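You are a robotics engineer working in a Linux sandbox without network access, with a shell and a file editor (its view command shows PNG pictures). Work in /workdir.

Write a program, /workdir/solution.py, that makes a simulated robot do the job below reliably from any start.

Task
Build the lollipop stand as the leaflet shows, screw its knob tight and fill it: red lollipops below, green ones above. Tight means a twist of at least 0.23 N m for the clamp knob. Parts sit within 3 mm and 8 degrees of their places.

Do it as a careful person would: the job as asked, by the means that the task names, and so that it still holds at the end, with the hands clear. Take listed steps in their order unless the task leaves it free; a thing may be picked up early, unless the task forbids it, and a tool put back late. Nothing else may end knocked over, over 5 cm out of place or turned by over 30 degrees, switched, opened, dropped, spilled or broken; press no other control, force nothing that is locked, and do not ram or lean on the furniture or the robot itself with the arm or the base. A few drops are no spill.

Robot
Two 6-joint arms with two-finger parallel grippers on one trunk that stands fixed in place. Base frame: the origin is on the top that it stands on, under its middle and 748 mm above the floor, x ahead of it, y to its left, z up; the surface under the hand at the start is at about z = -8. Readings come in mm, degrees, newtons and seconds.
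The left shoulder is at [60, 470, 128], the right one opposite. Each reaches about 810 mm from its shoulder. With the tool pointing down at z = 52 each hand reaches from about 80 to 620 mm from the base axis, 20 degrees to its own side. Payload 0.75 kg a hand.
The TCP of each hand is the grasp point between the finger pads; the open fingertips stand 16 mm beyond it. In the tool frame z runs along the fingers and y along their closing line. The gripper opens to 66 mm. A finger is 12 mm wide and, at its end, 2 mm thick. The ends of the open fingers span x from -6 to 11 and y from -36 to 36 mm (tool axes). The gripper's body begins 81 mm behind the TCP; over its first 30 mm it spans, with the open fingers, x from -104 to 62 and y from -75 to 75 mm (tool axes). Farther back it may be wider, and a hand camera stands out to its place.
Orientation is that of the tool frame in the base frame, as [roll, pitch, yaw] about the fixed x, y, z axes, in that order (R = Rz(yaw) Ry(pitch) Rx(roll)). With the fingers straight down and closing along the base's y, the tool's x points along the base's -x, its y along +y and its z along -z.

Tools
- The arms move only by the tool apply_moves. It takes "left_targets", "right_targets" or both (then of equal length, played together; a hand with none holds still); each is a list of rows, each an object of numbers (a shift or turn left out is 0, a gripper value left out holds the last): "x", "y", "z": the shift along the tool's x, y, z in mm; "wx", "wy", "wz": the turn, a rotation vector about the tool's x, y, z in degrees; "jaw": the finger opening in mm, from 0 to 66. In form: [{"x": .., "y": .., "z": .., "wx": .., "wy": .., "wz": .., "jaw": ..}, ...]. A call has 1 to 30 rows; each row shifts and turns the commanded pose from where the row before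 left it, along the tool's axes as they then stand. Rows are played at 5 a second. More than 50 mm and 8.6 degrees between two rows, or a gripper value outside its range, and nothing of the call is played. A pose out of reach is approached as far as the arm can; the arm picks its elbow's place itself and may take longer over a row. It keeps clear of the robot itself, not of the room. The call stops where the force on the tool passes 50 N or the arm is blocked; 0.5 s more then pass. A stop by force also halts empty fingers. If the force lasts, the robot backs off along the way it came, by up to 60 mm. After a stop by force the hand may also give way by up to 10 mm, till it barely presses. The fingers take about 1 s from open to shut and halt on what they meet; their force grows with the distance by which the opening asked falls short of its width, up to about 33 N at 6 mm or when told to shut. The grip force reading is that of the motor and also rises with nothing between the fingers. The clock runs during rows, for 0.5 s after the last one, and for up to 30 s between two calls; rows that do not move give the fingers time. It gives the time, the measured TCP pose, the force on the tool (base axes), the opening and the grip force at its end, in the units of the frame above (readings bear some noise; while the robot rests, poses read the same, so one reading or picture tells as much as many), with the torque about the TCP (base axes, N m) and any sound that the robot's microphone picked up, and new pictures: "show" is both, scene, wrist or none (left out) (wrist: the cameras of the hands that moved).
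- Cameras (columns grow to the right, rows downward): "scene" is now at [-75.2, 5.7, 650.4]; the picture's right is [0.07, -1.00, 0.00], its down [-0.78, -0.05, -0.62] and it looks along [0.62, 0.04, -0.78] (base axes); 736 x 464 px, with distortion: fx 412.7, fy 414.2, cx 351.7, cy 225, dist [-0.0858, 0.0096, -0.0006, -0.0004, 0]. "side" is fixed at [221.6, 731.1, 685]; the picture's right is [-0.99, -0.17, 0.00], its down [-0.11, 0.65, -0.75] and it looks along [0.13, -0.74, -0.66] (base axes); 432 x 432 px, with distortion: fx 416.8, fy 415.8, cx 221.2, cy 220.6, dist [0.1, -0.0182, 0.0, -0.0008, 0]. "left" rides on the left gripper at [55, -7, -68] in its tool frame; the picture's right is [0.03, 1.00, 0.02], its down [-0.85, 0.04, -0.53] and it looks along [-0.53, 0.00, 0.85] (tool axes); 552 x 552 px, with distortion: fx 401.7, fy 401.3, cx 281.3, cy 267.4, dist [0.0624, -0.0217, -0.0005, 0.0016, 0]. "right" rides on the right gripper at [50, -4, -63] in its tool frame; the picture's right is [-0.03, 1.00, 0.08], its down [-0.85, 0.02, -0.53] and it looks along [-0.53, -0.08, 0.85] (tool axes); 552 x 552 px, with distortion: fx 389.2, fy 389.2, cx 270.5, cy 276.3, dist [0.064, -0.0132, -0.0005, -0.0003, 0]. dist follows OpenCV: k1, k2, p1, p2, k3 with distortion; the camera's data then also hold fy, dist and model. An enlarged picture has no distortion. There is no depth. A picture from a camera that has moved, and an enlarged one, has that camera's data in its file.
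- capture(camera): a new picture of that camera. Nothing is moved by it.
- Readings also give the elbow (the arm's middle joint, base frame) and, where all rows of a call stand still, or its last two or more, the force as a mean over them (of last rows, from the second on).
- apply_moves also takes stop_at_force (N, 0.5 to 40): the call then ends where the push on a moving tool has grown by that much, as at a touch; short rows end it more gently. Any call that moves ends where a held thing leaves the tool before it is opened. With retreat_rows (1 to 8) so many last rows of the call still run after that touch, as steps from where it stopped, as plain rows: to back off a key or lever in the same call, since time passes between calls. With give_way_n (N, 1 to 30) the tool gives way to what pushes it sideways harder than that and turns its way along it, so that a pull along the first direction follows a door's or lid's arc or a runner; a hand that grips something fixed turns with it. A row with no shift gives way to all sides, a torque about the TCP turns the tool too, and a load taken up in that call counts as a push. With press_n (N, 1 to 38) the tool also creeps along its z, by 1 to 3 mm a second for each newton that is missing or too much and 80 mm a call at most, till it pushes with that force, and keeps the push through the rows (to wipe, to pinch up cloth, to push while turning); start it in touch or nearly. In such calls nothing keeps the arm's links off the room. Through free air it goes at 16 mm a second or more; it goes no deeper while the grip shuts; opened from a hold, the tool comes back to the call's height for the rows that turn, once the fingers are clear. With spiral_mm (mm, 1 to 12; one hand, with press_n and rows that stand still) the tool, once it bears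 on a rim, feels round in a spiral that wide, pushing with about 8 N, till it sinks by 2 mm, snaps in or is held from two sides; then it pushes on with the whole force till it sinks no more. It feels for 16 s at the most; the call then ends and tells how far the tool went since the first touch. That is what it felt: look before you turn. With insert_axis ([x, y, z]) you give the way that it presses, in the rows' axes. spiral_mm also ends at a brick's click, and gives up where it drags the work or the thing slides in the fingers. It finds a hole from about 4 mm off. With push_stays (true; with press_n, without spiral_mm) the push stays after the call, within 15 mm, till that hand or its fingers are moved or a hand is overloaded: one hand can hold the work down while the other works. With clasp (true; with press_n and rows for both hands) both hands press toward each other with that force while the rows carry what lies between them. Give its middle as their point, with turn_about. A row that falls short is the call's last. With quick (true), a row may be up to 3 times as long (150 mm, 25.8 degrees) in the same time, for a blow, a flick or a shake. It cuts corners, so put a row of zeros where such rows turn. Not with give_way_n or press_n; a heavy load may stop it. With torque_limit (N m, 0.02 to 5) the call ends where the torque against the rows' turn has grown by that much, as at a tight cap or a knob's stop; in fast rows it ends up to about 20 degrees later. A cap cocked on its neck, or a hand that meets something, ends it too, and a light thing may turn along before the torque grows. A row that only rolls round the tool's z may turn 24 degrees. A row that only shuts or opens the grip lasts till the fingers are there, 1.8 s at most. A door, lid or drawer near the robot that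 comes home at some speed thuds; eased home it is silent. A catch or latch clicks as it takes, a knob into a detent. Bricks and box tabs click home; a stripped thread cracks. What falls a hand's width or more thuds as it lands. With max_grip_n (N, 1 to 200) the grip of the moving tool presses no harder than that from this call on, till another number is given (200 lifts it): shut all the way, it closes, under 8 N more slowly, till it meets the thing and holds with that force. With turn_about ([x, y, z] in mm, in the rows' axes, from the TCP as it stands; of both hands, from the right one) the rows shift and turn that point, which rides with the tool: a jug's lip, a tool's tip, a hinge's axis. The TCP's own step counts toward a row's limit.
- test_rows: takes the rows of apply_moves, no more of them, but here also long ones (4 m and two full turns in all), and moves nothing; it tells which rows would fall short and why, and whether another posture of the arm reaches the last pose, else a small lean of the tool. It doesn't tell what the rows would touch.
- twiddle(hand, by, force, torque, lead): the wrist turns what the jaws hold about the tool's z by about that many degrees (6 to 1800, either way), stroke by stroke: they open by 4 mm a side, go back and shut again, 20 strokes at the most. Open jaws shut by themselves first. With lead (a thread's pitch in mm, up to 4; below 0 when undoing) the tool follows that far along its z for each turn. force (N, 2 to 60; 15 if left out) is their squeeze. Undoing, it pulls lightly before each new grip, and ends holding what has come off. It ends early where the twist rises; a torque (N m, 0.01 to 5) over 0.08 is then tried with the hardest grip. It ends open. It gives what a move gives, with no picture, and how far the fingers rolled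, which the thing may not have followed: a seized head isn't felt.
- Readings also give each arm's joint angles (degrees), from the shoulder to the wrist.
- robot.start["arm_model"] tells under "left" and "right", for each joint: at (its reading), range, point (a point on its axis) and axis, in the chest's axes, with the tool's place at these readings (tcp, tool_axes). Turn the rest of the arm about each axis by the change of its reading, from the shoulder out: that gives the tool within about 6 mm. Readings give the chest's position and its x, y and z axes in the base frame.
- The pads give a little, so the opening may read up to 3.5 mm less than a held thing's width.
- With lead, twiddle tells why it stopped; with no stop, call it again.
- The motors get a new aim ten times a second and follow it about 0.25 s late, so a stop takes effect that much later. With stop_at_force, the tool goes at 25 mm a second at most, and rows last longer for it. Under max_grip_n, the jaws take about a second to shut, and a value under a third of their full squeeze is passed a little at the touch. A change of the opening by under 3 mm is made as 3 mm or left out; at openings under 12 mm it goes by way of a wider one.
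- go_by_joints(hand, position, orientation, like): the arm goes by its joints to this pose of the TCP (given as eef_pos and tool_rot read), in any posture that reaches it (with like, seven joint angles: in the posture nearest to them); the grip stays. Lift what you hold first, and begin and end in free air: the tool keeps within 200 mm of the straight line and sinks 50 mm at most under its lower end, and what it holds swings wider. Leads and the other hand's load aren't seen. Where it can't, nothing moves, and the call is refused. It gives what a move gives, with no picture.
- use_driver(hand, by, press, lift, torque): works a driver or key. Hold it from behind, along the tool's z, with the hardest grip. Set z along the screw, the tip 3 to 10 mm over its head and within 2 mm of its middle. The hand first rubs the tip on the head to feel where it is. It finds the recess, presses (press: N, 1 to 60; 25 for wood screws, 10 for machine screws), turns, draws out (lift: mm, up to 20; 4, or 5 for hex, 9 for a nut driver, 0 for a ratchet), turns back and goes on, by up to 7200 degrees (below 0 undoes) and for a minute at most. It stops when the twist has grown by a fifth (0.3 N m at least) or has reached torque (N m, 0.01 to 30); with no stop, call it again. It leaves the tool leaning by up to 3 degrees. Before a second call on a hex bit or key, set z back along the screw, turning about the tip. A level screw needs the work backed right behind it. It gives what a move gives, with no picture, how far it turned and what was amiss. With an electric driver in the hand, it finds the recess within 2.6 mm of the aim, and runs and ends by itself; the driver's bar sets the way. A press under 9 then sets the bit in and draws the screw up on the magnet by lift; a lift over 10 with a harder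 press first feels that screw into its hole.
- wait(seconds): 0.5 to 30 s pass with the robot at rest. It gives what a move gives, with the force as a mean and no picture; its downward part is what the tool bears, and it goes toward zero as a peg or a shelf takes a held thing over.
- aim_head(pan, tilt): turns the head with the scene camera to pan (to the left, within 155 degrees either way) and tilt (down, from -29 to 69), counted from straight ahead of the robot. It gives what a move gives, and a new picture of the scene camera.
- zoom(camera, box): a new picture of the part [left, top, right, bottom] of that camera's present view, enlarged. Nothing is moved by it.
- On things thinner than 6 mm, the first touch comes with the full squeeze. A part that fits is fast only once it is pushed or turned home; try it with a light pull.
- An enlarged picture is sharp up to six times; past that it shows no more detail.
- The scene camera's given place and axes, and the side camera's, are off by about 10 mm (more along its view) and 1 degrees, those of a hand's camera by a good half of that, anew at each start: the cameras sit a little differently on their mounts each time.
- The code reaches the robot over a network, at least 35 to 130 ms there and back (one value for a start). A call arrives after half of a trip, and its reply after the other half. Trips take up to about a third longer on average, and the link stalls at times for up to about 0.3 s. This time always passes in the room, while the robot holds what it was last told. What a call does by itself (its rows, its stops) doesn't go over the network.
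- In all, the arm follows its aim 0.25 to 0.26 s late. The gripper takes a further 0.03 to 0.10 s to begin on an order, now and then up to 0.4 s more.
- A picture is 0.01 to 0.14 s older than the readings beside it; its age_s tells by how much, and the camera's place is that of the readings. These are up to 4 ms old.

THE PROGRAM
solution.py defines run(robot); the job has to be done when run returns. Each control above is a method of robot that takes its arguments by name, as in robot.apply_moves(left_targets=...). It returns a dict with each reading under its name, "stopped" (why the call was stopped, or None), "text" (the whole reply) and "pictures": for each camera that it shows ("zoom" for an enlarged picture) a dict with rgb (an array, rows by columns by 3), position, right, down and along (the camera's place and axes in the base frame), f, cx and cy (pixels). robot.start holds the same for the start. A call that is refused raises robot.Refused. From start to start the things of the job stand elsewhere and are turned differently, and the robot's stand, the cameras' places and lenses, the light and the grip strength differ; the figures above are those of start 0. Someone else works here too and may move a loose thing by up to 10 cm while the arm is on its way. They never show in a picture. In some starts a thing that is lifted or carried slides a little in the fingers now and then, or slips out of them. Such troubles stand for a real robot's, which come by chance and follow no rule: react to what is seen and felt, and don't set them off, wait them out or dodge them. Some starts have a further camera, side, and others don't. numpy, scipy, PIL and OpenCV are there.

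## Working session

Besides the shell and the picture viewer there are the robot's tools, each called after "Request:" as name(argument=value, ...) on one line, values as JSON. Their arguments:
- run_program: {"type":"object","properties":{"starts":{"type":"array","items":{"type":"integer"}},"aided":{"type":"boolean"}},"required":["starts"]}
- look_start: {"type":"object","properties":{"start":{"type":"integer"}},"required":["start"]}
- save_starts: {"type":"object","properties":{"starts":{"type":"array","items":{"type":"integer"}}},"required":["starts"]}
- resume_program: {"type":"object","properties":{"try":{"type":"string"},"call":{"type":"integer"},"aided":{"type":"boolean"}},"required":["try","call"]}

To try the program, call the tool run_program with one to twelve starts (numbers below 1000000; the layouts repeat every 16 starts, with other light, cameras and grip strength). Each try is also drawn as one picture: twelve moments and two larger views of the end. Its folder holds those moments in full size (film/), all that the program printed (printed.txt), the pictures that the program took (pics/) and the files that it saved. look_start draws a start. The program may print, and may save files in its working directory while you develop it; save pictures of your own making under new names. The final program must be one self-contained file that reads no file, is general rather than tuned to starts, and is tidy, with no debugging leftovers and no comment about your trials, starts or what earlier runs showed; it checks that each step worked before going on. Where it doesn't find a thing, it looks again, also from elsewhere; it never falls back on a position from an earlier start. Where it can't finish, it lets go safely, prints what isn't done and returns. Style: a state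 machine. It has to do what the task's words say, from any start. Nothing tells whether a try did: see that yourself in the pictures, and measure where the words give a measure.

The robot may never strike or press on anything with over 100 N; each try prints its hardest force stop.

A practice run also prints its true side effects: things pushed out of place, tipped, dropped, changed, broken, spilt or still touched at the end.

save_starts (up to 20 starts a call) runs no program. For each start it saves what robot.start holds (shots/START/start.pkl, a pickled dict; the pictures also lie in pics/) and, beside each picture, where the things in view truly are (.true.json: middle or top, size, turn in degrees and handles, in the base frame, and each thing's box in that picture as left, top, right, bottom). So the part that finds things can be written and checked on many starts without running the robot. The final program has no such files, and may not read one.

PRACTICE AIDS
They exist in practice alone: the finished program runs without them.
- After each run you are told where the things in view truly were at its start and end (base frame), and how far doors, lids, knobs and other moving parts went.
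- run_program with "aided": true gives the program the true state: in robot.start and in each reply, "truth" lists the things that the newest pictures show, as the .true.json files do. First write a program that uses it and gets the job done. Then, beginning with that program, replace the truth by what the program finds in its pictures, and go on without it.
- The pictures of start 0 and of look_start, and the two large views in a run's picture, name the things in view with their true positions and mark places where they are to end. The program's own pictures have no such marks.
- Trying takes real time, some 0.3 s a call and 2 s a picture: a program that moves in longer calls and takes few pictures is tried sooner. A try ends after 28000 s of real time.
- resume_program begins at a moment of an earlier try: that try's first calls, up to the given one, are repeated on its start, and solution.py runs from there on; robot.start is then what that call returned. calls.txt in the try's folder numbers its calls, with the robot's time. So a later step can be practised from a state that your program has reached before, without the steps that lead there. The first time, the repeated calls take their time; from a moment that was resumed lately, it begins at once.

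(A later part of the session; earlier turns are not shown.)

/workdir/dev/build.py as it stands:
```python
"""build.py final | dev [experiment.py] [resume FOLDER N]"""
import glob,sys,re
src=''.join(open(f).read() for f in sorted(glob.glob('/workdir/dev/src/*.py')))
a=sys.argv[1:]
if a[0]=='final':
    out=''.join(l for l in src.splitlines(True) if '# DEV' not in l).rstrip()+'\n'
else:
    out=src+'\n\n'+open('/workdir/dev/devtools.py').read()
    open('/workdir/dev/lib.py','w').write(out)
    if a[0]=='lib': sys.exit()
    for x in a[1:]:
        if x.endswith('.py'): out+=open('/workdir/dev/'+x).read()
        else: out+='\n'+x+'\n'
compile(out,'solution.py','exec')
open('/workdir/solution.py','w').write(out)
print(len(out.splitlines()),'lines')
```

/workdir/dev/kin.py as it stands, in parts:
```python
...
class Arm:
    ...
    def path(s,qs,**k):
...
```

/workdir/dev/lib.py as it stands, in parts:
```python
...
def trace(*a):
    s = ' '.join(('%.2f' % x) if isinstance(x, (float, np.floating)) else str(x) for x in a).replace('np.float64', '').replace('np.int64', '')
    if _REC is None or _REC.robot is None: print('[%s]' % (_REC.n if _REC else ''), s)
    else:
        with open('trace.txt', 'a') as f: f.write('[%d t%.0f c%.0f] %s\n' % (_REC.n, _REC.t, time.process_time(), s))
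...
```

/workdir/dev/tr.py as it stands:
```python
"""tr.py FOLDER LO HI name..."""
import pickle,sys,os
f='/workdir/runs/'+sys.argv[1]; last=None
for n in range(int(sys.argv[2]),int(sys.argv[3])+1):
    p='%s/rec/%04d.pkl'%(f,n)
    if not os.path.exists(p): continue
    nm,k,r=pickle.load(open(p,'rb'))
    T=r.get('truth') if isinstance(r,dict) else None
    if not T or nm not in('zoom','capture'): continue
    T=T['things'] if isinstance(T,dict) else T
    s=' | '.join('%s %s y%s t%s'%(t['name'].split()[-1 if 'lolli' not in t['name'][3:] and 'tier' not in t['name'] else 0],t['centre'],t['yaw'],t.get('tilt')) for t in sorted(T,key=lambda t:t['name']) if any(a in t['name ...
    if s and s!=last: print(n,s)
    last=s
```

View /workdir/runs/017_start4/film.png

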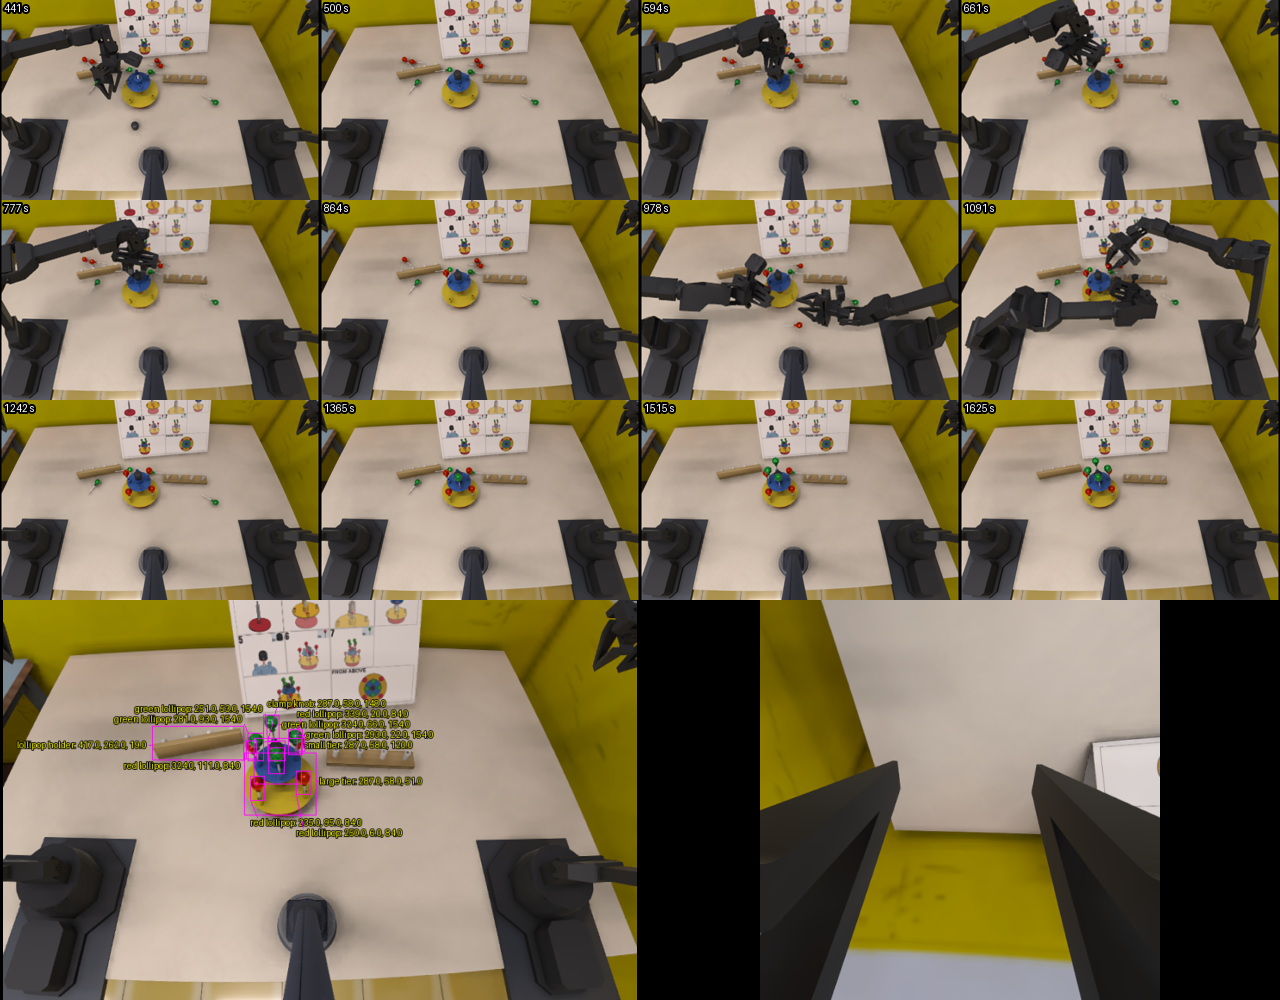

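```bash
cd /workdir/runs/017_start4; grep -e mounted -e "] grip" -e stirred -e SETB trace.txt | cut -c1-200; ls -l --time-style=full-iso rec | sed -n '2p;$p' ; ls -l --time-style=full-iso rec/08[45]*.pkl | tail -1; du -sh .; ls pics | wc -l; df -h /workdir | tail -1
```

```text
[297 t455 c1] grip 29.70 30.40 32.70
[322 t490 c5] mounted knob [-0.19 -0.13  6.17] [-0.  0.  1.]
[452 t813 c10] grip 24.80 24.65 9.10
[477 t852 c14] mounted red [0.49 1.2  1.98] [ 0.01 -0.02  1.  ]
[497 t902 c17] grip 24.40 24.65 9.40
[519 t946 c19] grip 23.50 24.65 9.50
[552 t1021 c25] mounted red [-0.62  1.04  2.62] [ 0.04 -0.03  1.  ]
[566 t1051 c26] grip 24.60 24.65 9.90
[599 t1123 c32] mounted red [ 0.42 -0.77  1.88] [-0.04 -0.    1.  ]
[619 t1162 c33] grip 23.50 24.65 9.50
[651 t1225 c39] mounted red [-0.46 -0.23  1.56] [0.01 0.02 1.  ]
[668 t1265 c40] grip 24.90 24.65 9.40
[706 t1347 c45] mounted green [-1.19 -2.03  1.41] [0.02 0.08 1.  ]
[725 t1387 c47] grip 24.40 24.65 9.70
[752 t1427 c51] mounted green [0.46 0.96 1.33] [ 0.02 -0.04  1.  ]
[772 t1469 c54] grip 23.80 24.65 10.00
[794 t1502 c59] mounted green [-0.13 -0.28  0.76] [0.05 0.03 1.  ]
[819 t1546 c61] grip 25.10 24.65 9.60
[852 t1606 c67] mounted green [-0.76 -1.3   0.97] [-0.03  0.02  1.  ]
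-rw-r--r-- 1 agent agent  376832 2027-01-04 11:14:31.261132042 +0000 0290.pkl
-rw-r--r-- 1 agent agent 3915920 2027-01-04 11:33:45.428172858 +0000 state0858.pkl
-rw-r--r-- 1 agent agent 522014 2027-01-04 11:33:45.187419502 +0000 rec/0858.pkl
457M	.
340
/dev/vda        252G  4.0G   78G   5% /
```

```bash
cd /workdir/dev; python3 build.py dev; cat > sm.py <<'E'
"""sm.py RUN: a short summary of each start"""
import sys,glob,re,os
for f in sorted(glob.glob('/workdir/runs/%s*'%sys.argv[1]),key=lambda s:int(s.split('start')[1])):
    L=open(f+'/trace.txt').read().splitlines()
    c=lambda s:sum(s in l for l in L)
    print('==',os.path.basename(f),L[-1][:60],'| mounted',c('] mounted'),'lays',c('STATE lay'),'replans',c('STATE replan'),'stirs',c('stirred'),'search',c('STATE search'),'strokes',c('] stroke'))
    last=None;n=0;out=[]
    for l in L:
        if 'SETBACK' in l or 'REFUSED' in l:
            k=l.split('] ',1)[1].replace('SETBACK ','')[:110]
            if out and out[-1][1]==k: out[-1][2]+=1
            else: out.append([l.split()[0][1:],k,1])
    for o in out[:int(sys.argv[2]) if len(sys.argv)>2 else 8]: print('   ',*o)
E
```

```text
2146 lines
```

Request:
run_program(starts=[0,1,2,3,5,6,7,8,9,11], aided=true)

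```text
start 0: the program ran to its end; ended at 2035 s after 1022 calls; force stops 0; side effects: ls red broken; picture: runs/018_start0/film.png
truly, at the start (base frame, mm): large tier middle [223.0, 253.0, 5.0], turned -149.0 degrees; small tier middle [241.0, -82.0, 5.0], turned 125.0 degrees; spacer sleeve middle [293.0, -345.0, 12.0], turned 152.0 degrees; red lollipop middle [437.0, 104.0, 4.0], turned -102.0 degrees; green lollipop middle [501.0, 290.0, 0.0], turned -17.0 degrees; green lollipop middle [314.0, 204.0, 0.0], turned 10.0 degrees; red lollipop middle [392.0, 95.0, 0.0], turned -98.0 degrees; green lollipop middle [237.0, -229.0, 0.0], turned 176.0 degrees; red lollipop middle [507.0, -106.0, 0.0], turned 104.0 degrees; green lollipop middle [468.0, 191.0, 6.0], turned -94.0 degrees; red lollipop middle [402.0, -288.0, 0.0], turned 124.0 degrees; clamp knob middle [464.0, -139.0, 5.0], turned -52.0 degrees; lollipop stand foot middle [288.0, 43.0, 63.0], turned -122.0 degrees; lollipop holder middle [398.0, -161.0, 12.0], turned -91.0 degrees; lollipop holder middle [432.0, 242.0, 9.0], turned -91.0 degrees; leaflet middle [645.0, 149.0, 122.0], turned -99.0 degrees
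truly, at the end (base frame, mm): large tier middle [298.0, 42.0, 42.0], turned -135.0 degrees; small tier middle [298.0, 41.0, 107.0], turned 135.0 degrees; spacer sleeve middle [299.0, 42.0, 74.0], turned 3.0 degrees; red lollipop middle [360.0, 43.0, 73.0], turned 128.0 degrees; green lollipop middle [324.0, 16.0, 138.0], turned 8.0 degrees; green lollipop middle [322.0, 66.0, 138.0], turned 84.0 degrees; red lollipop middle [295.0, 102.0, 73.0], turned 161.0 degrees; green lollipop middle [273.0, 66.0, 138.0], turned -28.0 degrees; red lollipop middle [237.0, 40.0, 73.0], turned -140.0 degrees; green lollipop middle [275.0, 19.0, 138.0], turned 139.0 degrees; red lollipop middle [297.0, -19.0, 73.0], turned -22.0 degrees; clamp knob middle [298.0, 42.0, 132.0], turned 0.0 degrees; lollipop holder middle [432.0, 242.0, 9.0], turned -91.0 degrees
The knob is tight with a twist of 0.49 N m.
Setback in search: no green is to be found
The stand is built, tight and filled.

start 1: the program ran to its end; ended at 2088 s after 1052 calls; force stops 0; side effects: none; picture: runs/018_start1/film.png
truly, at the start (base frame, mm): large tier middle [171.0, 301.0, 6.0], turned -102.0 degrees; small tier middle [156.0, -27.0, 6.0], turned 27.0 degrees; spacer sleeve middle [70.0, -274.0, 13.0], turned -40.0 degrees; red lollipop middle [71.0, 129.0, 1.0], turned 108.0 degrees; green lollipop middle [392.0, 245.0, 9.0], turned -80.0 degrees; green lollipop middle [616.0, 427.0, 1.0], turned -91.0 degrees; red lollipop middle [348.0, 68.0, 7.0], turned -147.0 degrees; green lollipop middle [602.0, 149.0, 28.0], turned 45.0 degrees; red lollipop middle [295.0, -94.0, 1.0], turned 32.0 degrees; green lollipop middle [149.0, 145.0, 1.0], turned -21.0 degrees;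 red lollipop middle [508.0, 4.0, 1.0], turned -4.0 degrees; clamp knob middle [292.0, -224.0, 6.0], turned 35.0 degrees; lollipop holder middle [434.0, 288.0, 11.0], turned -96.0 degrees; lollipop holder middle [375.0, -108.0, 14.0], turned -92.0 degrees
truly, at the end (base frame, mm): large tier middle [296.0, 106.0, 44.0], turned 90.0 degrees; small tier middle [295.0, 107.0, 110.0], turned 0.0 degrees; spacer sleeve middle [295.0, 107.0, 77.0], turned -130.0 degrees; red lollipop middle [339.0, 149.0, 76.0], turned -95.0 degrees; green lollipop middle [392.0, 245.0, 9.0], turned -80.0 degrees; green lollipop middle [616.0, 427.0, 1.0], turned -91.0 degrees; red lollipop middle [340.0, 64.0, 76.0], turned -7.0 degrees; green lollipop middle [329.0, 106.0, 142.0], turned -52.0 degrees; red lollipop middle [251.0, 63.0, 76.0], turned 136.0 degrees; green lollipop middle [260.0, 106.0, 142.0], turned -53.0 degrees; red lollipop middle [252.0, 149.0, 76.0], turned -155.0 degrees; clamp knob middle [295.0, 107.0, 136.0], turned 164.0 degrees; lollipop holder middle [434.0, 288.0, 11.0], turned -96.0 degrees
The knob is tight with a twist of 0.41 N m.
Setback in pick: the green is no longer where it was
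Setback in search: no green is to be found
Setback in inspect: no hand can take the green where it lies
Setback in inspect: no hand can take the green where it lies
Setback in search: no green is to be found
Not done: green, green

start 2: the program ran to its end; ended at 1317 s after 650 calls; force stops 0; side effects: none; picture: runs/018_start2/film.png
truly, at the start (base frame, mm): large tier middle [182.0, 131.0, 12.0], turned 129.0 degrees; small tier middle [255.0, -385.0, 12.0], turned -47.0 degrees; spacer sleeve middle [503.0, -367.0, 19.0], turned -92.0 degrees; red lollipop middle [638.0, 202.0, 6.0], turned -75.0 degrees; green lollipop middle [363.0, -27.0, 6.0], turned -28.0 degrees; green lollipop middle [342.0, 54.0, 6.0], turned 47.0 degrees; red lollipop middle [585.0, 92.0, 7.0], turned -121.0 degrees; green lollipop middle [112.0, -222.0, 6.0], turned 172.0 degrees; red lollipop middle [484.0, -411.0, 6.0], turned -161.0 degrees; green lollipop middle [178.0, -349.0, 6.0], turned 160.0 degrees; red lollipop middle [226.0, -352.0, 28.0], turned 168.0 degrees; clamp knob middle [131.0, -308.0, 12.0], turned -178.0 degrees; lollipop holder middle [386.0, 101.0, 20.0], turned -62.0 degrees; lollipop stand foot middle [276.0, -119.0, 78.0], turned -87.0 degrees; leaflet middle [627.0, -94.0, 122.0], turned -76.0 degrees; lollipop holder middle [371.0, -335.0, 16.0], turned -80.0 degrees
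truly, at the end (base frame, mm): large tier middle [277.0, -119.0, 54.0], turned -177.0 degrees; small tier middle [276.0, -119.0, 127.0], turned -88.0 degrees; spacer sleeve middle [275.0, -118.0, 90.0], turned 106.0 degrees; red lollipop middle [638.0, 202.0, 6.0], turned -75.0 degrees; green lollipop middle [106.0, -84.0, 6.0], turned 155.0 degrees; green lollipop middle [342.0, 54.0, 6.0], turned 47.0 degrees; red lollipop middle [585.0, 92.0, 7.0], turned -121.0 degrees; green lollipop middle [112.0, -222.0, 6.0], turned 172.0 degrees; red lollipop middle [327.0, -165.0, 89.0], turned -110.0 degrees; green lollipop middle [178.0, -349.0, 6.0], turned 160.0 degrees; red lollipop middle [325.0, -68.0, 89.0], turned -13.0 degrees; clamp knob middle [276.0, -118.0, 157.0], turned 96.0 degrees; lollipop stand foot middle [276.0, -118.0, 78.0], turned -87.0 degrees
The knob is tight with a twist of 0.46 N m.
Setback in search: no free way for the right arm
Setback in look: no free way for the right arm
Setback in look: no free way for the right arm
Setback in look: no free way for the right arm
Setback in look: no free way for the right arm
Setback in look: no free way for the right arm
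Setback in look: no free way for the right arm
Setback in look: no free way for the right arm
Setback in search: no free way for the right arm
Setback in look: no free way for the right arm
Setback in look: no free way for the right arm
Setback in look: no free way for the right arm
Setback in look: no free way for the right arm
Setback in look: no free way for the right arm
Setback in look: no free way for the right arm
Could not clear the hands: no free way for the right arm
Not done: red, red, green, green, green, green

start 3: the program ran to its end; ended at 1846 s after 887 calls; force stops 0; side effects: none; picture: runs/018_start3/film.png
truly, at the start (base frame, mm): large tier middle [135.0, 247.0, 8.0], turned -16.0 degrees; small tier middle [233.0, -121.0, 8.0], turned -7.0 degrees; spacer sleeve middle [93.0, -101.0, 14.0], turned 22.0 degrees; red lollipop middle [409.0, 348.0, 2.0], turned -150.0 degrees; green lollipop middle [112.0, 61.0, 2.0], turned 149.0 degrees; green lollipop middle [338.0, 161.0, 2.0], turned 38.0 degrees; red lollipop middle [331.0, 9.0, 2.0], turned -91.0 degrees; green lollipop middle [319.0, -315.0, 2.0], turned -17.0 degrees; red lollipop middle [424.0, 102.0, 2.0], turned 109.0 degrees; green lollipop middle [367.0, -308.0, 2.0], turned -123.0 degrees; red lollipop middle [201.0, -387.0, 2.0], turned -12.0 degrees; clamp knob middle [397.0, -91.0, 8.0], turned -134.0 degrees; lollipop stand foot middle [237.0, 30.0, 67.0], turned -42.0 degrees; lollipop holder middle [335.0, -171.0, 12.0], turned -86.0 degrees; lollipop holder middle [361.0, 257.0, 12.0], turned -69.0 degrees; leaflet middle [594.0, 57.0, 120.0], turned -86.0 degrees
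truly, at the end (base frame, mm): large tier middle [236.0, 32.0, 45.0], turned -44.0 degrees; small tier middle [236.0, 31.0, 112.0], turned 46.0 degrees; spacer sleeve middle [236.0, 32.0, 78.0], turned 158.0 degrees; red lollipop middle [235.0, 93.0, 77.0], turned -50.0 degrees; green lollipop middle [112.0, 61.0, 2.0], turned 149.0 degrees; green lollipop middle [338.0, 161.0, 2.0], turned 38.0 degrees; red lollipop middle [20.0, -232.0, 6.0], turned 87.0 degrees; green lollipop middle [319.0, -315.0, 2.0], turned -17.0 degrees; red lollipop middle [298.0, 33.0, 77.0], turned -4.0 degrees; green lollipop middle [367.0, -308.0, 2.0], turned -123.0 degrees; red lollipop middle [217.0, -397.0, 2.0], turned 179.0 degrees; clamp knob middle [236.0, 31.0, 138.0], turned -106.0 degrees; lollipop holder middle [361.0, 257.0, 12.0], turned -69.0 degrees
The knob is tight with a twist of 0.42 N m.
Setback in pick: the right arm stopped: stopped in row 1 (right hand): the held thing left the tool; the commanded pose is now the measured one
Setback in pick: the red is no longer where it was
Setback in pick: the fingers did not close on the red
Setback in pick: the fingers did not close on the red
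Setback in pick: the right arm stopped: stopped in row 1 (right hand): the held thing left the tool; the commanded pose is now the measured one
Setback in pick: the fingers did not close on the red
Setback in pick: the fingers did not close on the red
Setback in pick: the fingers did not close on the red
Setback in pick: the fingers did not close on the red
Setback in pick: the fingers did not close on the red
Setback in pick: the fingers did not close on the red
Not done: red, red, green, green, green, green

start 5: the program ran to its end; ended at 1898 s after 978 calls; force stops 0; side effects: none; picture: runs/018_start5/film.png
truly, at the start (base frame, mm): large tier middle [258.0, 462.0, 11.0], turned 24.0 degrees; small tier middle [463.0, 83.0, 11.0], turned -93.0 degrees; spacer sleeve middle [137.0, -129.0, 18.0], turned 40.0 degrees; red lollipop middle [402.0, 198.0, 5.0], turned -136.0 degrees; green lollipop middle [504.0, 326.0, 5.0], turned 25.0 degrees; green lollipop middle [410.0, 161.0, 5.0], turned -86.0 degrees; red lollipop middle [420.0, 473.0, 9.0], turned -39.0 degrees; green lollipop middle [4.0, 217.0, 5.0], turned -94.0 degrees; red lollipop middle [256.0, -85.0, 5.0], turned 110.0 degrees; green lollipop middle [420.0, -198.0, 36.0], turned -166.0 degrees; red lollipop middle [324.0, 91.0, 9.0], turned -56.0 degrees; clamp knob middle [166.0, 52.0, 11.0], turned 18.0 degrees; lollipop holder middle [384.0, 353.0, 19.0], turned -110.0 degrees; lollipop stand foot middle [278.0, 159.0, 72.0], turned -134.0 degrees; leaflet middle [656.0, 100.0, 141.0], turned -95.0 degrees
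truly, at the end (base frame, mm): large tier middle [286.0, 153.0, 49.0], turned 37.0 degrees; small tier middle [285.0, 153.0, 117.0], turned 37.0 degrees; spacer sleeve middle [286.0, 153.0, 83.0], turned 137.0 degrees; red lollipop middle [350.0, 144.0, 82.0], turned 129.0 degrees; green lollipop middle [306.0, 126.0, 149.0], turned -111.0 degrees; green lollipop middle [312.0, 174.0, 149.0], turned 178.0 degrees; red lollipop middle [221.0, 160.0, 82.0], turned -6.0 degrees; green lollipop middle [264.0, 183.0, 149.0], turned 114.0 degrees; red lollipop middle [275.0, 91.0, 82.0], turned -58.0 degrees; green lollipop middle [258.0, 130.0, 149.0], turned 102.0 degrees; red lollipop middle [295.0, 214.0, 82.0], turned 80.0 degrees; clamp knob middle [285.0, 153.0, 144.0], turned -90.0 degrees; lollipop holder middle [384.0, 353.0, 19.0], turned -110.0 degrees
Setback in pick: the left arm stopped: stopped in row 9 (left hand): the held thing left the tool; the commanded pose is now the measured one
The small tier has slipped out of the fingers.
Setback in pick: the left arm stopped: stopped in row 7 (left hand): the held thing left the tool; the commanded pose is now the measured one
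The small tier has slipped out of the fingers.
The knob is tight with a twist of 0.44 N m.
Setback in inspect: no hand can take the red where it lies
The stand is built, tight and filled.

start 6: the program ran to its end; ended at 565 s after 337 calls; force stops 0; side effects: none; picture: runs/018_start6/film.png
truly, at the start (base frame, mm): large tier middle [233.0, 160.0, 8.0], turned 170.0 degrees; small tier middle [204.0, -205.0, 8.0], turned 130.0 degrees; spacer sleeve middle [359.0, -303.0, 14.0], turned 18.0 degrees; red lollipop middle [510.0, 224.0, 2.0], turned -35.0 degrees; green lollipop middle [408.0, 185.0, 6.0], turned 12.0 degrees; green lollipop middle [193.0, -59.0, 2.0], turned -47.0 degrees; red lollipop middle [467.0, 52.0, 2.0], turned 25.0 degrees; green lollipop middle [552.0, -233.0, 2.0], turned 127.0 degrees; red lollipop middle [162.0, 1.0, 2.0], turned 58.0 degrees; green lollipop middle [447.0, -80.0, 2.0], turned 24.0 degrees; red lollipop middle [226.0, -322.0, 2.0], turned -100.0 degrees; clamp knob middle [371.0, -438.0, 8.0], turned -94.0 degrees; lollipop stand foot middle [329.0, -78.0, 66.0], turned -128.0 degrees; lollipop holder middle [432.0, -268.0, 12.0], turned -83.0 degrees; lollipop holder middle [400.0, 97.0, 15.0], turned -156.0 degrees; leaflet middle [689.0, -52.0, 136.0], turned -87.0 degrees
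truly, at the end (base frame, mm): large tier middle [329.0, -78.0, 45.0], turned -129.0 degrees; small tier middle [204.0, -205.0, 8.0], turned 130.0 degrees; spacer sleeve middle [379.0, -358.0, 14.0], turned 21.0 degrees; red lollipop middle [510.0, 224.0, 2.0], turned -35.0 degrees; green lollipop middle [408.0, 185.0, 6.0], turned 12.0 degrees; green lollipop middle [193.0, -59.0, 2.0], turned -47.0 degrees; red lollipop middle [467.0, 52.0, 2.0], turned 25.0 degrees; green lollipop middle [552.0, -233.0, 2.0], turned 127.0 degrees; red lollipop middle [162.0, 1.0, 2.0], turned 58.0 degrees; green lollipop middle [447.0, -80.0, 2.0], turned 24.0 degrees; red lollipop middle [226.0, -322.0, 2.0], turned -100.0 degrees; clamp knob middle [371.0, -438.0, 8.0], turned -94.0 degrees; lollipop holder middle [432.0, -268.0, 12.0], turned -83.0 degrees
Setback in pick: the fingers did not close on the sleeve
Setback in pick: the fingers did not close on the sleeve
Setback in pick: the fingers did not close on the sleeve
Setback in pick: the fingers did not close on the sleeve
Setback in pick: the fingers did not close on the sleeve
Setback in pick: the fingers did not close on the sleeve
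Setback in pick: the fingers did not close on the sleeve
Setback in pick: the fingers did not close on the sleeve
Not done: sleeve, small tier, knob, red, red, red, red, green, green, green, green, tightening the knob

start 7: the program ran to its end; ended at 1971 s after 1051 calls; force stops 1, the hardest at 122 N; side effects: ls red broken; ls green broken; ls red broken; ls red broken; ls red broken; picture: runs/018_start7/film.png
truly, at the start (base frame, mm): large tier middle [157.0, 258.0, 9.0], turned 68.0 degrees; small tier middle [284.0, -103.0, 9.0], turned -99.0 degrees; spacer sleeve middle [307.0, -244.0, 16.0], turned 158.0 degrees; red lollipop middle [417.0, 212.0, 3.0], turned 18.0 degrees; green lollipop middle [361.0, 97.0, 3.0], turned 38.0 degrees; green lollipop middle [393.0, 437.0, 3.0], turned -14.0 degrees; red lollipop middle [463.0, 303.0, 3.0], turned -95.0 degrees; green lollipop middle [117.0, -19.0, 3.0], turned 95.0 degrees; red lollipop middle [401.0, 19.0, 3.0], turned -2.0 degrees; green lollipop middle [392.0, -241.0, 3.0], turned 169.0 degrees; red lollipop middle [256.0, -355.0, 3.0], turned -117.0 degrees; clamp knob middle [193.0, -109.0, 9.0], turned 174.0 degrees; lollipop stand foot middle [277.0, 44.0, 74.0], turned -124.0 degrees; lollipop holder middle [374.0, 254.0, 14.0], turned -85.0 degrees; lollipop holder middle [415.0, -163.0, 18.0], turned -70.0 degrees; leaflet middle [634.0, 155.0, 133.0], turned -81.0 degrees
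truly, at the end (base frame, mm): large tier middle [298.0, -197.0, 51.0], turned 77.0 degrees; small tier middle [297.0, -198.0, 123.0], turned 72.0 degrees; spacer sleeve middle [297.0, -197.0, 87.0], turned 41.0 degrees; red lollipop middle [423.0, 203.0, 11.0], turned -144.0 degrees; green lollipop middle [58.0, -126.0, -7.0], turned 66.0 degrees; green lollipop middle [393.0, 437.0, 3.0], turned -14.0 degrees; red lollipop middle [467.0, 100.0, -8.0], turned 169.0 degrees; green lollipop middle [117.0, -19.0, 3.0], turned 95.0 degrees; red lollipop middle [282.0, -102.0, 9.0], turned -57.0 degrees; green lollipop middle [392.0, -241.0, 3.0], turned 169.0 degrees; red lollipop middle [333.0, -255.0, 85.0], turned 52.0 degrees; clamp knob middle [297.0, -198.0, 152.0], turned 143.0 degrees; lollipop holder middle [374.0, 254.0, 14.0], turned -85.0 degrees; lollipop stand foot middle [297.0, -198.0, 74.0], turned -103.0 degrees
The knob is tight with a twist of 0.44 N m.
The red has slid in the fingers.
Setback in replan: there is no place to lay the red down
The red has slipped out of the fingers.
Setback in release: the left arm stopped: stopped in row 5 (left hand): the force on the tool passed its limit at 122 N (the readings are from after the stop); the commanded pose is now the measured one
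The red has slid in the fingers.
Setback in verify: the red is not to be seen at its seat
Setback in search: no red is to be found
Setback in search: no red is to be found
Setback in inspect: the right hand finds no place to look from
Setback in inspect: the right hand finds no place to look from
Setback in inspect: the right hand finds no place to look from
Setback in inspect: the right hand finds no place to look from
Not done: red, red, red, green, green, green, green

start 8: the program ran to its end; ended at 2354 s after 1217 calls; force stops 0; side effects: ls red is still touched; picture: runs/018_start8/film.png
truly, at the start (base frame, mm): large tier middle [230.0, 195.0, 8.0], turned 75.0 degrees; small tier middle [276.0, 57.0, 8.0], turned -2.0 degrees; spacer sleeve middle [148.0, -304.0, 15.0], turned 170.0 degrees; red lollipop middle [408.0, 58.0, 10.0], turned 48.0 degrees; green lollipop middle [527.0, 3.0, 2.0], turned 132.0 degrees; green lollipop middle [514.0, 72.0, 2.0], turned -101.0 degrees; red lollipop middle [504.0, -93.0, 2.0], turned 152.0 degrees; green lollipop middle [513.0, 4.0, 4.0], turned -138.0 degrees; red lollipop middle [364.0, -519.0, 2.0], turned 78.0 degrees; green lollipop middle [196.0, -335.0, 2.0], turned 32.0 degrees; red lollipop middle [285.0, -427.0, 2.0], turned -167.0 degrees; clamp knob middle [208.0, -170.0, 8.0], turned 62.0 degrees; lollipop holder middle [447.0, 106.0, 12.0], turned -88.0 degrees; lollipop stand foot middle [342.0, -99.0, 69.0], turned -81.0 degrees; lollipop holder middle [428.0, -298.0, 12.0], turned -89.0 degrees; leaflet middle [678.0, -46.0, 137.0], turned -90.0 degrees
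truly, at the end (base frame, mm): large tier middle [341.0, -95.0, 46.0], turned 94.0 degrees; small tier middle [340.0, -94.0, 114.0], turned 4.0 degrees; spacer sleeve middle [341.0, -95.0, 80.0], turned -179.0 degrees; red lollipop middle [293.0, -54.0, 79.0], turned -23.0 degrees; green lollipop middle [527.0, 3.0, 2.0], turned 132.0 degrees; green lollipop middle [514.0, 72.0, 2.0], turned -101.0 degrees; red lollipop middle [382.0, -48.0, 79.0], turned -4.0 degrees; green lollipop middle [513.0, 4.0, 4.0], turned -138.0 degrees; red lollipop middle [299.0, -454.0, 333.0], turned -148.0 degrees; green lollipop middle [196.0, -335.0, 2.0], turned 32.0 degrees; red lollipop middle [387.0, -136.0, 79.0], turned 34.0 degrees; clamp knob middle [340.0, -95.0, 141.0], turned -94.0 degrees; lollipop holder middle [428.0, -298.0, 12.0], turned -89.0 degrees
The knob did not go home.
The knob did not go home.
The knob is tight with a twist of 0.50 N m.
The red did not go home.
The red did not go home.
The red did not go home.
The red did not go home.
Setback in search: no red is to be found
Setback in search: no red is to be found
Setback in search: no red is to be found
Setback in search: no red is to be found
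Setback in replan: there is no place to lay the red down
Could not clear the hands: there is no place to lay the red down
Not done: red, green, green, green, green

start 9: the program ran to its end; ended at 2573 s after 1468 calls; force stops 0; side effects: none; picture: runs/018_start9/film.png
truly, at the start (base frame, mm): large tier middle [193.0, 282.0, 12.0], turned 145.0 degrees; small tier middle [471.0, 48.0, 12.0], turned -97.0 degrees; spacer sleeve middle [502.0, -81.0, 18.0], turned -151.0 degrees; red lollipop middle [299.0, 302.0, 6.0], turned -27.0 degrees; green lollipop middle [612.0, 235.0, 6.0], turned 117.0 degrees; green lollipop middle [59.0, 178.0, 6.0], turned -116.0 degrees; red lollipop middle [489.0, -99.0, 37.0], turned -148.0 degrees; green lollipop middle [372.0, -86.0, 6.0], turned -60.0 degrees; red lollipop middle [287.0, -111.0, 6.0], turned -79.0 degrees; green lollipop middle [329.0, -168.0, 6.0], turned -113.0 degrees; red lollipop middle [195.0, -393.0, 6.0], turned -41.0 degrees; clamp knob middle [226.0, -139.0, 12.0], turned -81.0 degrees; lollipop holder middle [450.0, 209.0, 16.0], turned -115.0 degrees; lollipop stand foot middle [313.0, 33.0, 71.0], turned -91.0 degrees; lollipop holder middle [396.0, -223.0, 19.0], turned -80.0 degrees; leaflet middle [667.0, -77.0, 133.0], turned -90.0 degrees
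truly, at the end (base frame, mm): large tier middle [315.0, 30.0, 50.0], turned 180.0 degrees; small tier middle [315.0, 30.0, 116.0], turned 178.0 degrees; spacer sleeve middle [315.0, 30.0, 83.0], turned -105.0 degrees; red lollipop middle [361.0, 74.0, 82.0], turned 146.0 degrees; green lollipop middle [279.0, 33.0, 147.0], turned -164.0 degrees; green lollipop middle [350.0, 28.0, 148.0], turned 78.0 degrees; red lollipop middle [271.0, 73.0, 82.0], turned -129.0 degrees; green lollipop middle [314.0, -5.0, 148.0], turned -126.0 degrees; red lollipop middle [272.0, -14.0, 82.0], turned -131.0 degrees; green lollipop middle [316.0, 64.0, 148.0], turned -32.0 degrees; red lollipop middle [359.0, -16.0, 82.0], turned -42.0 degrees; clamp knob middle [314.0, 31.0, 143.0], turned -39.0 degrees; lollipop holder middle [396.0, -223.0, 19.0], turned -80.0 degrees
The large tier has slid in the fingers.
Setback in search: no sleeve is to be found
Setback in pick: the knob is no longer where it was
The knob is tight with a twist of 0.42 N m.
The red did not go home.
The red did not go home.
The red did not go home.
The red did not go home.
Setback in pick: the green is no longer where it was
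The green has slid in the fingers.
The stand is built, tight and filled.

start 11: the program ran to its end; ended at 1164 s after 601 calls; force stops 0; side effects: none; picture: runs/018_start11/film.png
truly, at the start (base frame, mm): large tier middle [225.0, 312.0, 6.0], turned 157.0 degrees; small tier middle [287.0, -226.0, 6.0], turned 81.0 degrees; spacer sleeve middle [110.0, -146.0, 13.0], turned -164.0 degrees; red lollipop middle [199.0, -17.0, 1.0], turned -121.0 degrees; green lollipop middle [443.0, 96.0, 27.0], turned 167.0 degrees; green lollipop middle [447.0, 104.0, 10.0], turned -100.0 degrees; red lollipop middle [486.0, 63.0, 1.0], turned 69.0 degrees; green lollipop middle [491.0, -132.0, 1.0], turned 23.0 degrees; red lollipop middle [537.0, -379.0, 1.0], turned -93.0 degrees; green lollipop middle [451.0, -288.0, 5.0], turned 146.0 degrees; red lollipop middle [286.0, -386.0, 1.0], turned 119.0 degrees; clamp knob middle [330.0, -305.0, 6.0], turned -108.0 degrees; lollipop stand foot middle [314.0, -18.0, 65.0], turned -55.0 degrees; lollipop holder middle [427.0, -184.0, 10.0], turned -92.0 degrees; lollipop holder middle [432.0, 191.0, 10.0], turned -75.0 degrees; leaflet middle [677.0, 51.0, 119.0], turned -81.0 degrees
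truly, at the end (base frame, mm): large tier middle [313.0, -17.0, 43.0], turned 125.0 degrees; small tier middle [313.0, -17.0, 108.0], turned 127.0 degrees; spacer sleeve middle [313.0, -17.0, 76.0], turned -127.0 degrees; red lollipop middle [199.0, -17.0, 1.0], turned -121.0 degrees; green lollipop middle [443.0, 96.0, 27.0], turned 167.0 degrees; green lollipop middle [447.0, 104.0, 10.0], turned -100.0 degrees; red lollipop middle [486.0, 63.0, 1.0], turned 69.0 degrees; green lollipop middle [491.0, -132.0, 1.0], turned 23.0 degrees; red lollipop middle [537.0, -379.0, 1.0], turned -93.0 degrees; green lollipop middle [451.0, -288.0, 5.0], turned 146.0 degrees; red lollipop middle [286.0, -386.0, 1.0], turned 119.0 degrees; clamp knob middle [313.0, -17.0, 139.0], turned 136.0 degrees
Setback in aim: no free way for the left arm
The knob is tight with a twist of 0.43 N m.
Setback in inspect: no hand can take the red where it lies
Setback in pick: the fingers did not close on the red
Setback in inspect: no hand can take the red where it lies
Setback in inspect: no hand can take the red where it lies
Setback in pick: the fingers did not close on the red
Setback in inspect: no hand can take the red where it lies
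Setback in inspect: no hand can take the red where it lies
Not done: red, red, red, red, green, green, green, green
```

```bash
cd /workdir/dev; python3 sm.py 018
```

```text
== 018_start0 [1022 t2034 c120] STATE finish | mounted 12 lays 3 replans 0 stirs 0 search 2 strokes 7
    967 no green is to be found 1
== 018_start1 [1050 t2082 c159] STATE give_up | mounted 10 lays 3 replans 0 stirs 0 search 8 strokes 6
    865 the green is no longer where it was 1
    957 no green is to be found 1
    992 no hand can take the green where it lies 2
    1050 no green is to be found 1
== 018_start2 [650 t1317 c59] STATE give_up | mounted 6 lays 2 replans 0 stirs 6 search 2 strokes 6
    626 no free way for the right arm 15
== 018_start3 [885 t1840 c68] STATE give_up | mounted 6 lays 2 replans 0 stirs 1 search 0 strokes 7
    528 the right arm stopped: stopped in row 1 (right hand): the held thing left the tool; the commanded pose is now  1
    607 the red is no longer where it was 1
    630 the fingers did not close on the red 2
    737 the right arm stopped: stopped in row 1 (right hand): the held thing left the tool; the commanded pose is now  1
    763 the fingers did not close on the red 6
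== 018_start5 [978 t1898 c121] STATE finish | mounted 12 lays 4 replans 0 stirs 2 search 2 strokes 6
    241 the left arm stopped: stopped in row 9 (left hand): the held thing left the tool; the commanded pose is now th 1
    260 the left arm stopped: stopped in row 7 (left hand): the held thing left the tool; the commanded pose is now th 1
    540 no hand can take the red where it lies 1
== 018_start6 [336 t562 c25] STATE give_up | mounted 1 lays 0 replans 0 stirs 0 search 0 strokes 0
    181 the fingers did not close on the sleeve 8
== 018_start7 [1050 t1969 c119] STATE give_up | mounted 5 lays 2 replans 7 stirs 0 search 3 strokes 8
    618 there is no place to lay the red down 1
    661 the left arm stopped: stopped in row 5 (left hand): the force on the tool passed its limit at 122 N (the readi 1
    745 the red is not to be seen at its seat 1
    855 no red is to be found 2
    1025 the right hand finds no place to look from 4
== 018_start8 [1217 t2354 c126] STATE give_up | mounted 7 lays 3 replans 7 stirs 12 search 7 strokes 6
    961 no red is to be found 4
    1214 there is no place to lay the red down 1
== 018_start9 [1468 t2573 c146] STATE finish | mounted 12 lays 2 replans 6 stirs 14 search 1 strokes 6
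    389 no sleeve is to be found 1
    516 the knob is no longer where it was 1
    1183 the green is no longer where it was 1
== 018_start11 [598 t1150 c56] STATE give_up | mounted 4 lays 0 replans 1 stirs 1 search 0 strokes 2
    335 no free way for the left arm 1
    475 no hand can take the red where it lies 1
    494 the fingers did not close on the red 1
    503 no hand can take the red where it lies 2
    557 the fingers did not close on the red 1
    567 no hand can take the red where it lies 2
```

```bash
cd /workdir/runs/018_start7; cat > /workdir/dev/tt.sh <<'E'
#!/bin/bash
# tt.sh FOLDER LO HI [width]: trace between calls
awk -v lo=$2 -v hi=$3 '{n=substr($1,2)+0; if(n>=lo&&n<=hi)print}' /workdir/runs/$1/trace.txt | grep -v -e "  arrive" -e "STATE choose" -e "  refit" | sed -E 's/ t[0-9]+ c[0-9]+\]/]/; s/  +/ /g' | cut -c1-${4:-170}
E
chmod +x /workdir/dev/tt.sh; /workdir/dev/tt.sh 018_start7 545 668 | grep -v -e "] stand" -e "] view"; cd /workdir/dev; python3 tr.py 018_start7 300 680 "large tier" | tail -12
```

```text
[545] twist 0.31 -112.33 [275.71 38.19 159.81] 31.30 [-2.7, 4.6, 25.6]
[546] twist 0.42 -110.68 [275.71 38.08 159.73] 31.30 [-3.1, 3.8, 23.7]
[547] twist 0.44 -109.04 [276.04 37.71 159.66] 31.30 [-5.9, 11.1, 17.1]
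[548] eased [276.5 37.53 159.49] [-3.3, 4.8, 6.1] 0.40
[549] opened [276.18 38.22 153.56] [0.8, 0.2, 2.7]
[550] STATE look
[555] STATE inspect
[558] inspect red [ 276.38 -372.23 9.47] [-0.06 -0.09 1.43] [ 0.82 -0.54 0.16] 4.34 -27.63 0.67
[558] STATE look
[561] STATE inspect
[565] inspect red [413.99 241.32 6.56] [ 1.44 0.66 -1.62] [0.15 0.99 0.08] 9.11 64.62 0.56
[565] plan red takes 18 direct 0.42 tried 0 ('left', (0.39), array([414., 241., 7.]), array([-0.43, -0.44, -0.79])) ('left', (0.03), array([345., 42., 116.]), array([-0.7
[565] STATE pick
[569] pre-grasp [-0.53 -0.06 0. ] 0.56
[572] grip 24.70 25.69 8.70
[573] STATE aim
[581] measured [ 0.95 -4.42 3.44] [0.01 0.06 1. ] 3 0.37
[581] STATE insert
[589] glance [-0.23 -0.11 0.31] [-0.05 0.04 0. ] 0.23 off [-0.35 0.4 27.88]
[590] STATE replan
[591] STATE aim
[597] measured [ 2.46 2.03 -0.75] [ 0.19 -0.11 0.98] 3 0.47
[597] STATE replan
[598] STATE aim
[605] measured [0.79 0.56 0.37] [-0.36 -0.24 0.9 ] 2 0.42
[605] STATE replan
[606] STATE aim
[617] measured [-1.83 0.58 -0.7 ] [0.61 0.33 0.72] 3 0.45
[617] STATE replan
[618] SETBACK there is no place to lay the red down
[618] STATE recover
[619] STATE look
[625] find red [427.73 177.67 8.08] [ 0.74 -0.58 -0.32] 0.63
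[626] find red [457.16 -14.08 8.12] [ 0.99 -0.04 0.14] 0.65
[626] STATE inspect
[630] inspect red [485.12 297.78 8.27] [0.59 0.39 0.05] [ 0.97 -0.18 0.15] 1.59 -8.82 0.73
[630] plan red takes 1 direct 0.07 tried 0 ('left', (0.05), array([485., 298., 8.]), array([-0.56, -0.26, -0.79])) ('left', (0.02), array([272., 105., 116.]), array([-0.6
[630] STATE pick
[634] pre-grasp [ 0.46 -0.53 0. ] 0.57
[637] grip 23.50 25.69 8.90
[638] STATE aim
[644] measured [0.9 2.09 1.09] [ 0.28 -0.07 0.96] 2 0.48
[644] STATE replan
[645] STATE aim
[650] measured [-0.78 0.21 3.58] [0.01 0.01 1. ] 2 0.57
[650] STATE insert
[654] glance [-0.07 -0.14 0.22] [-0.19 0.09 -0. ] 0.57 off [-0.59 0.06 27.94]
[655] down 14.46 [ 0.17 -0.19 0.66] [-0.2 -0.24 0.11] [0.7, -0.1, 4.0] 12.20
[656] down 6.23 [-0.68 0.94 1.4 ] [-0.36 -0.27 0.01] [1.9, -0.6, 3.6] 12.20
[657] down -2.00 [0.73 0.3 1.57] [-0.09 -0.08 0.16] [1.7, -1.7, 4.7] 12.20
[659] measured [-0.45 0.48 0.55] [-0.01 0.01 1. ] 2 0.59
[659] seated [ 0.67 -0.19 0.13] [-0.01 0.01 1. ]
[659] STATE release
[661] SETBACK the left arm stopped: stopped in row 5 (left hand): the force on the tool passed its limit at 122 N (the readings are from after the stop); the commanded po
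[661] STATE recover
[662] STATE look
308 large [276.0, 45.0, 51.0] y57.0 t0
315 large [276.0, 44.0, 51.0] y58.0 t0
391 large [275.0, 44.0, 51.0] y58.0 t0
424 large [277.0, 44.0, 51.0] y56.0 t0
438 large [279.0, 43.0, 51.0] y55.0 t0
452 large [279.0, 42.0, 51.0] y54.0 t0
465 large [281.0, 42.0, 51.0] y53.0 t0
481 large [281.0, 41.0, 51.0] y52.0 t0
554 large [284.0, 38.0, 50.0] y49.0 t0
666 large [296.0, -192.0, 51.0] y92.0 t0
```

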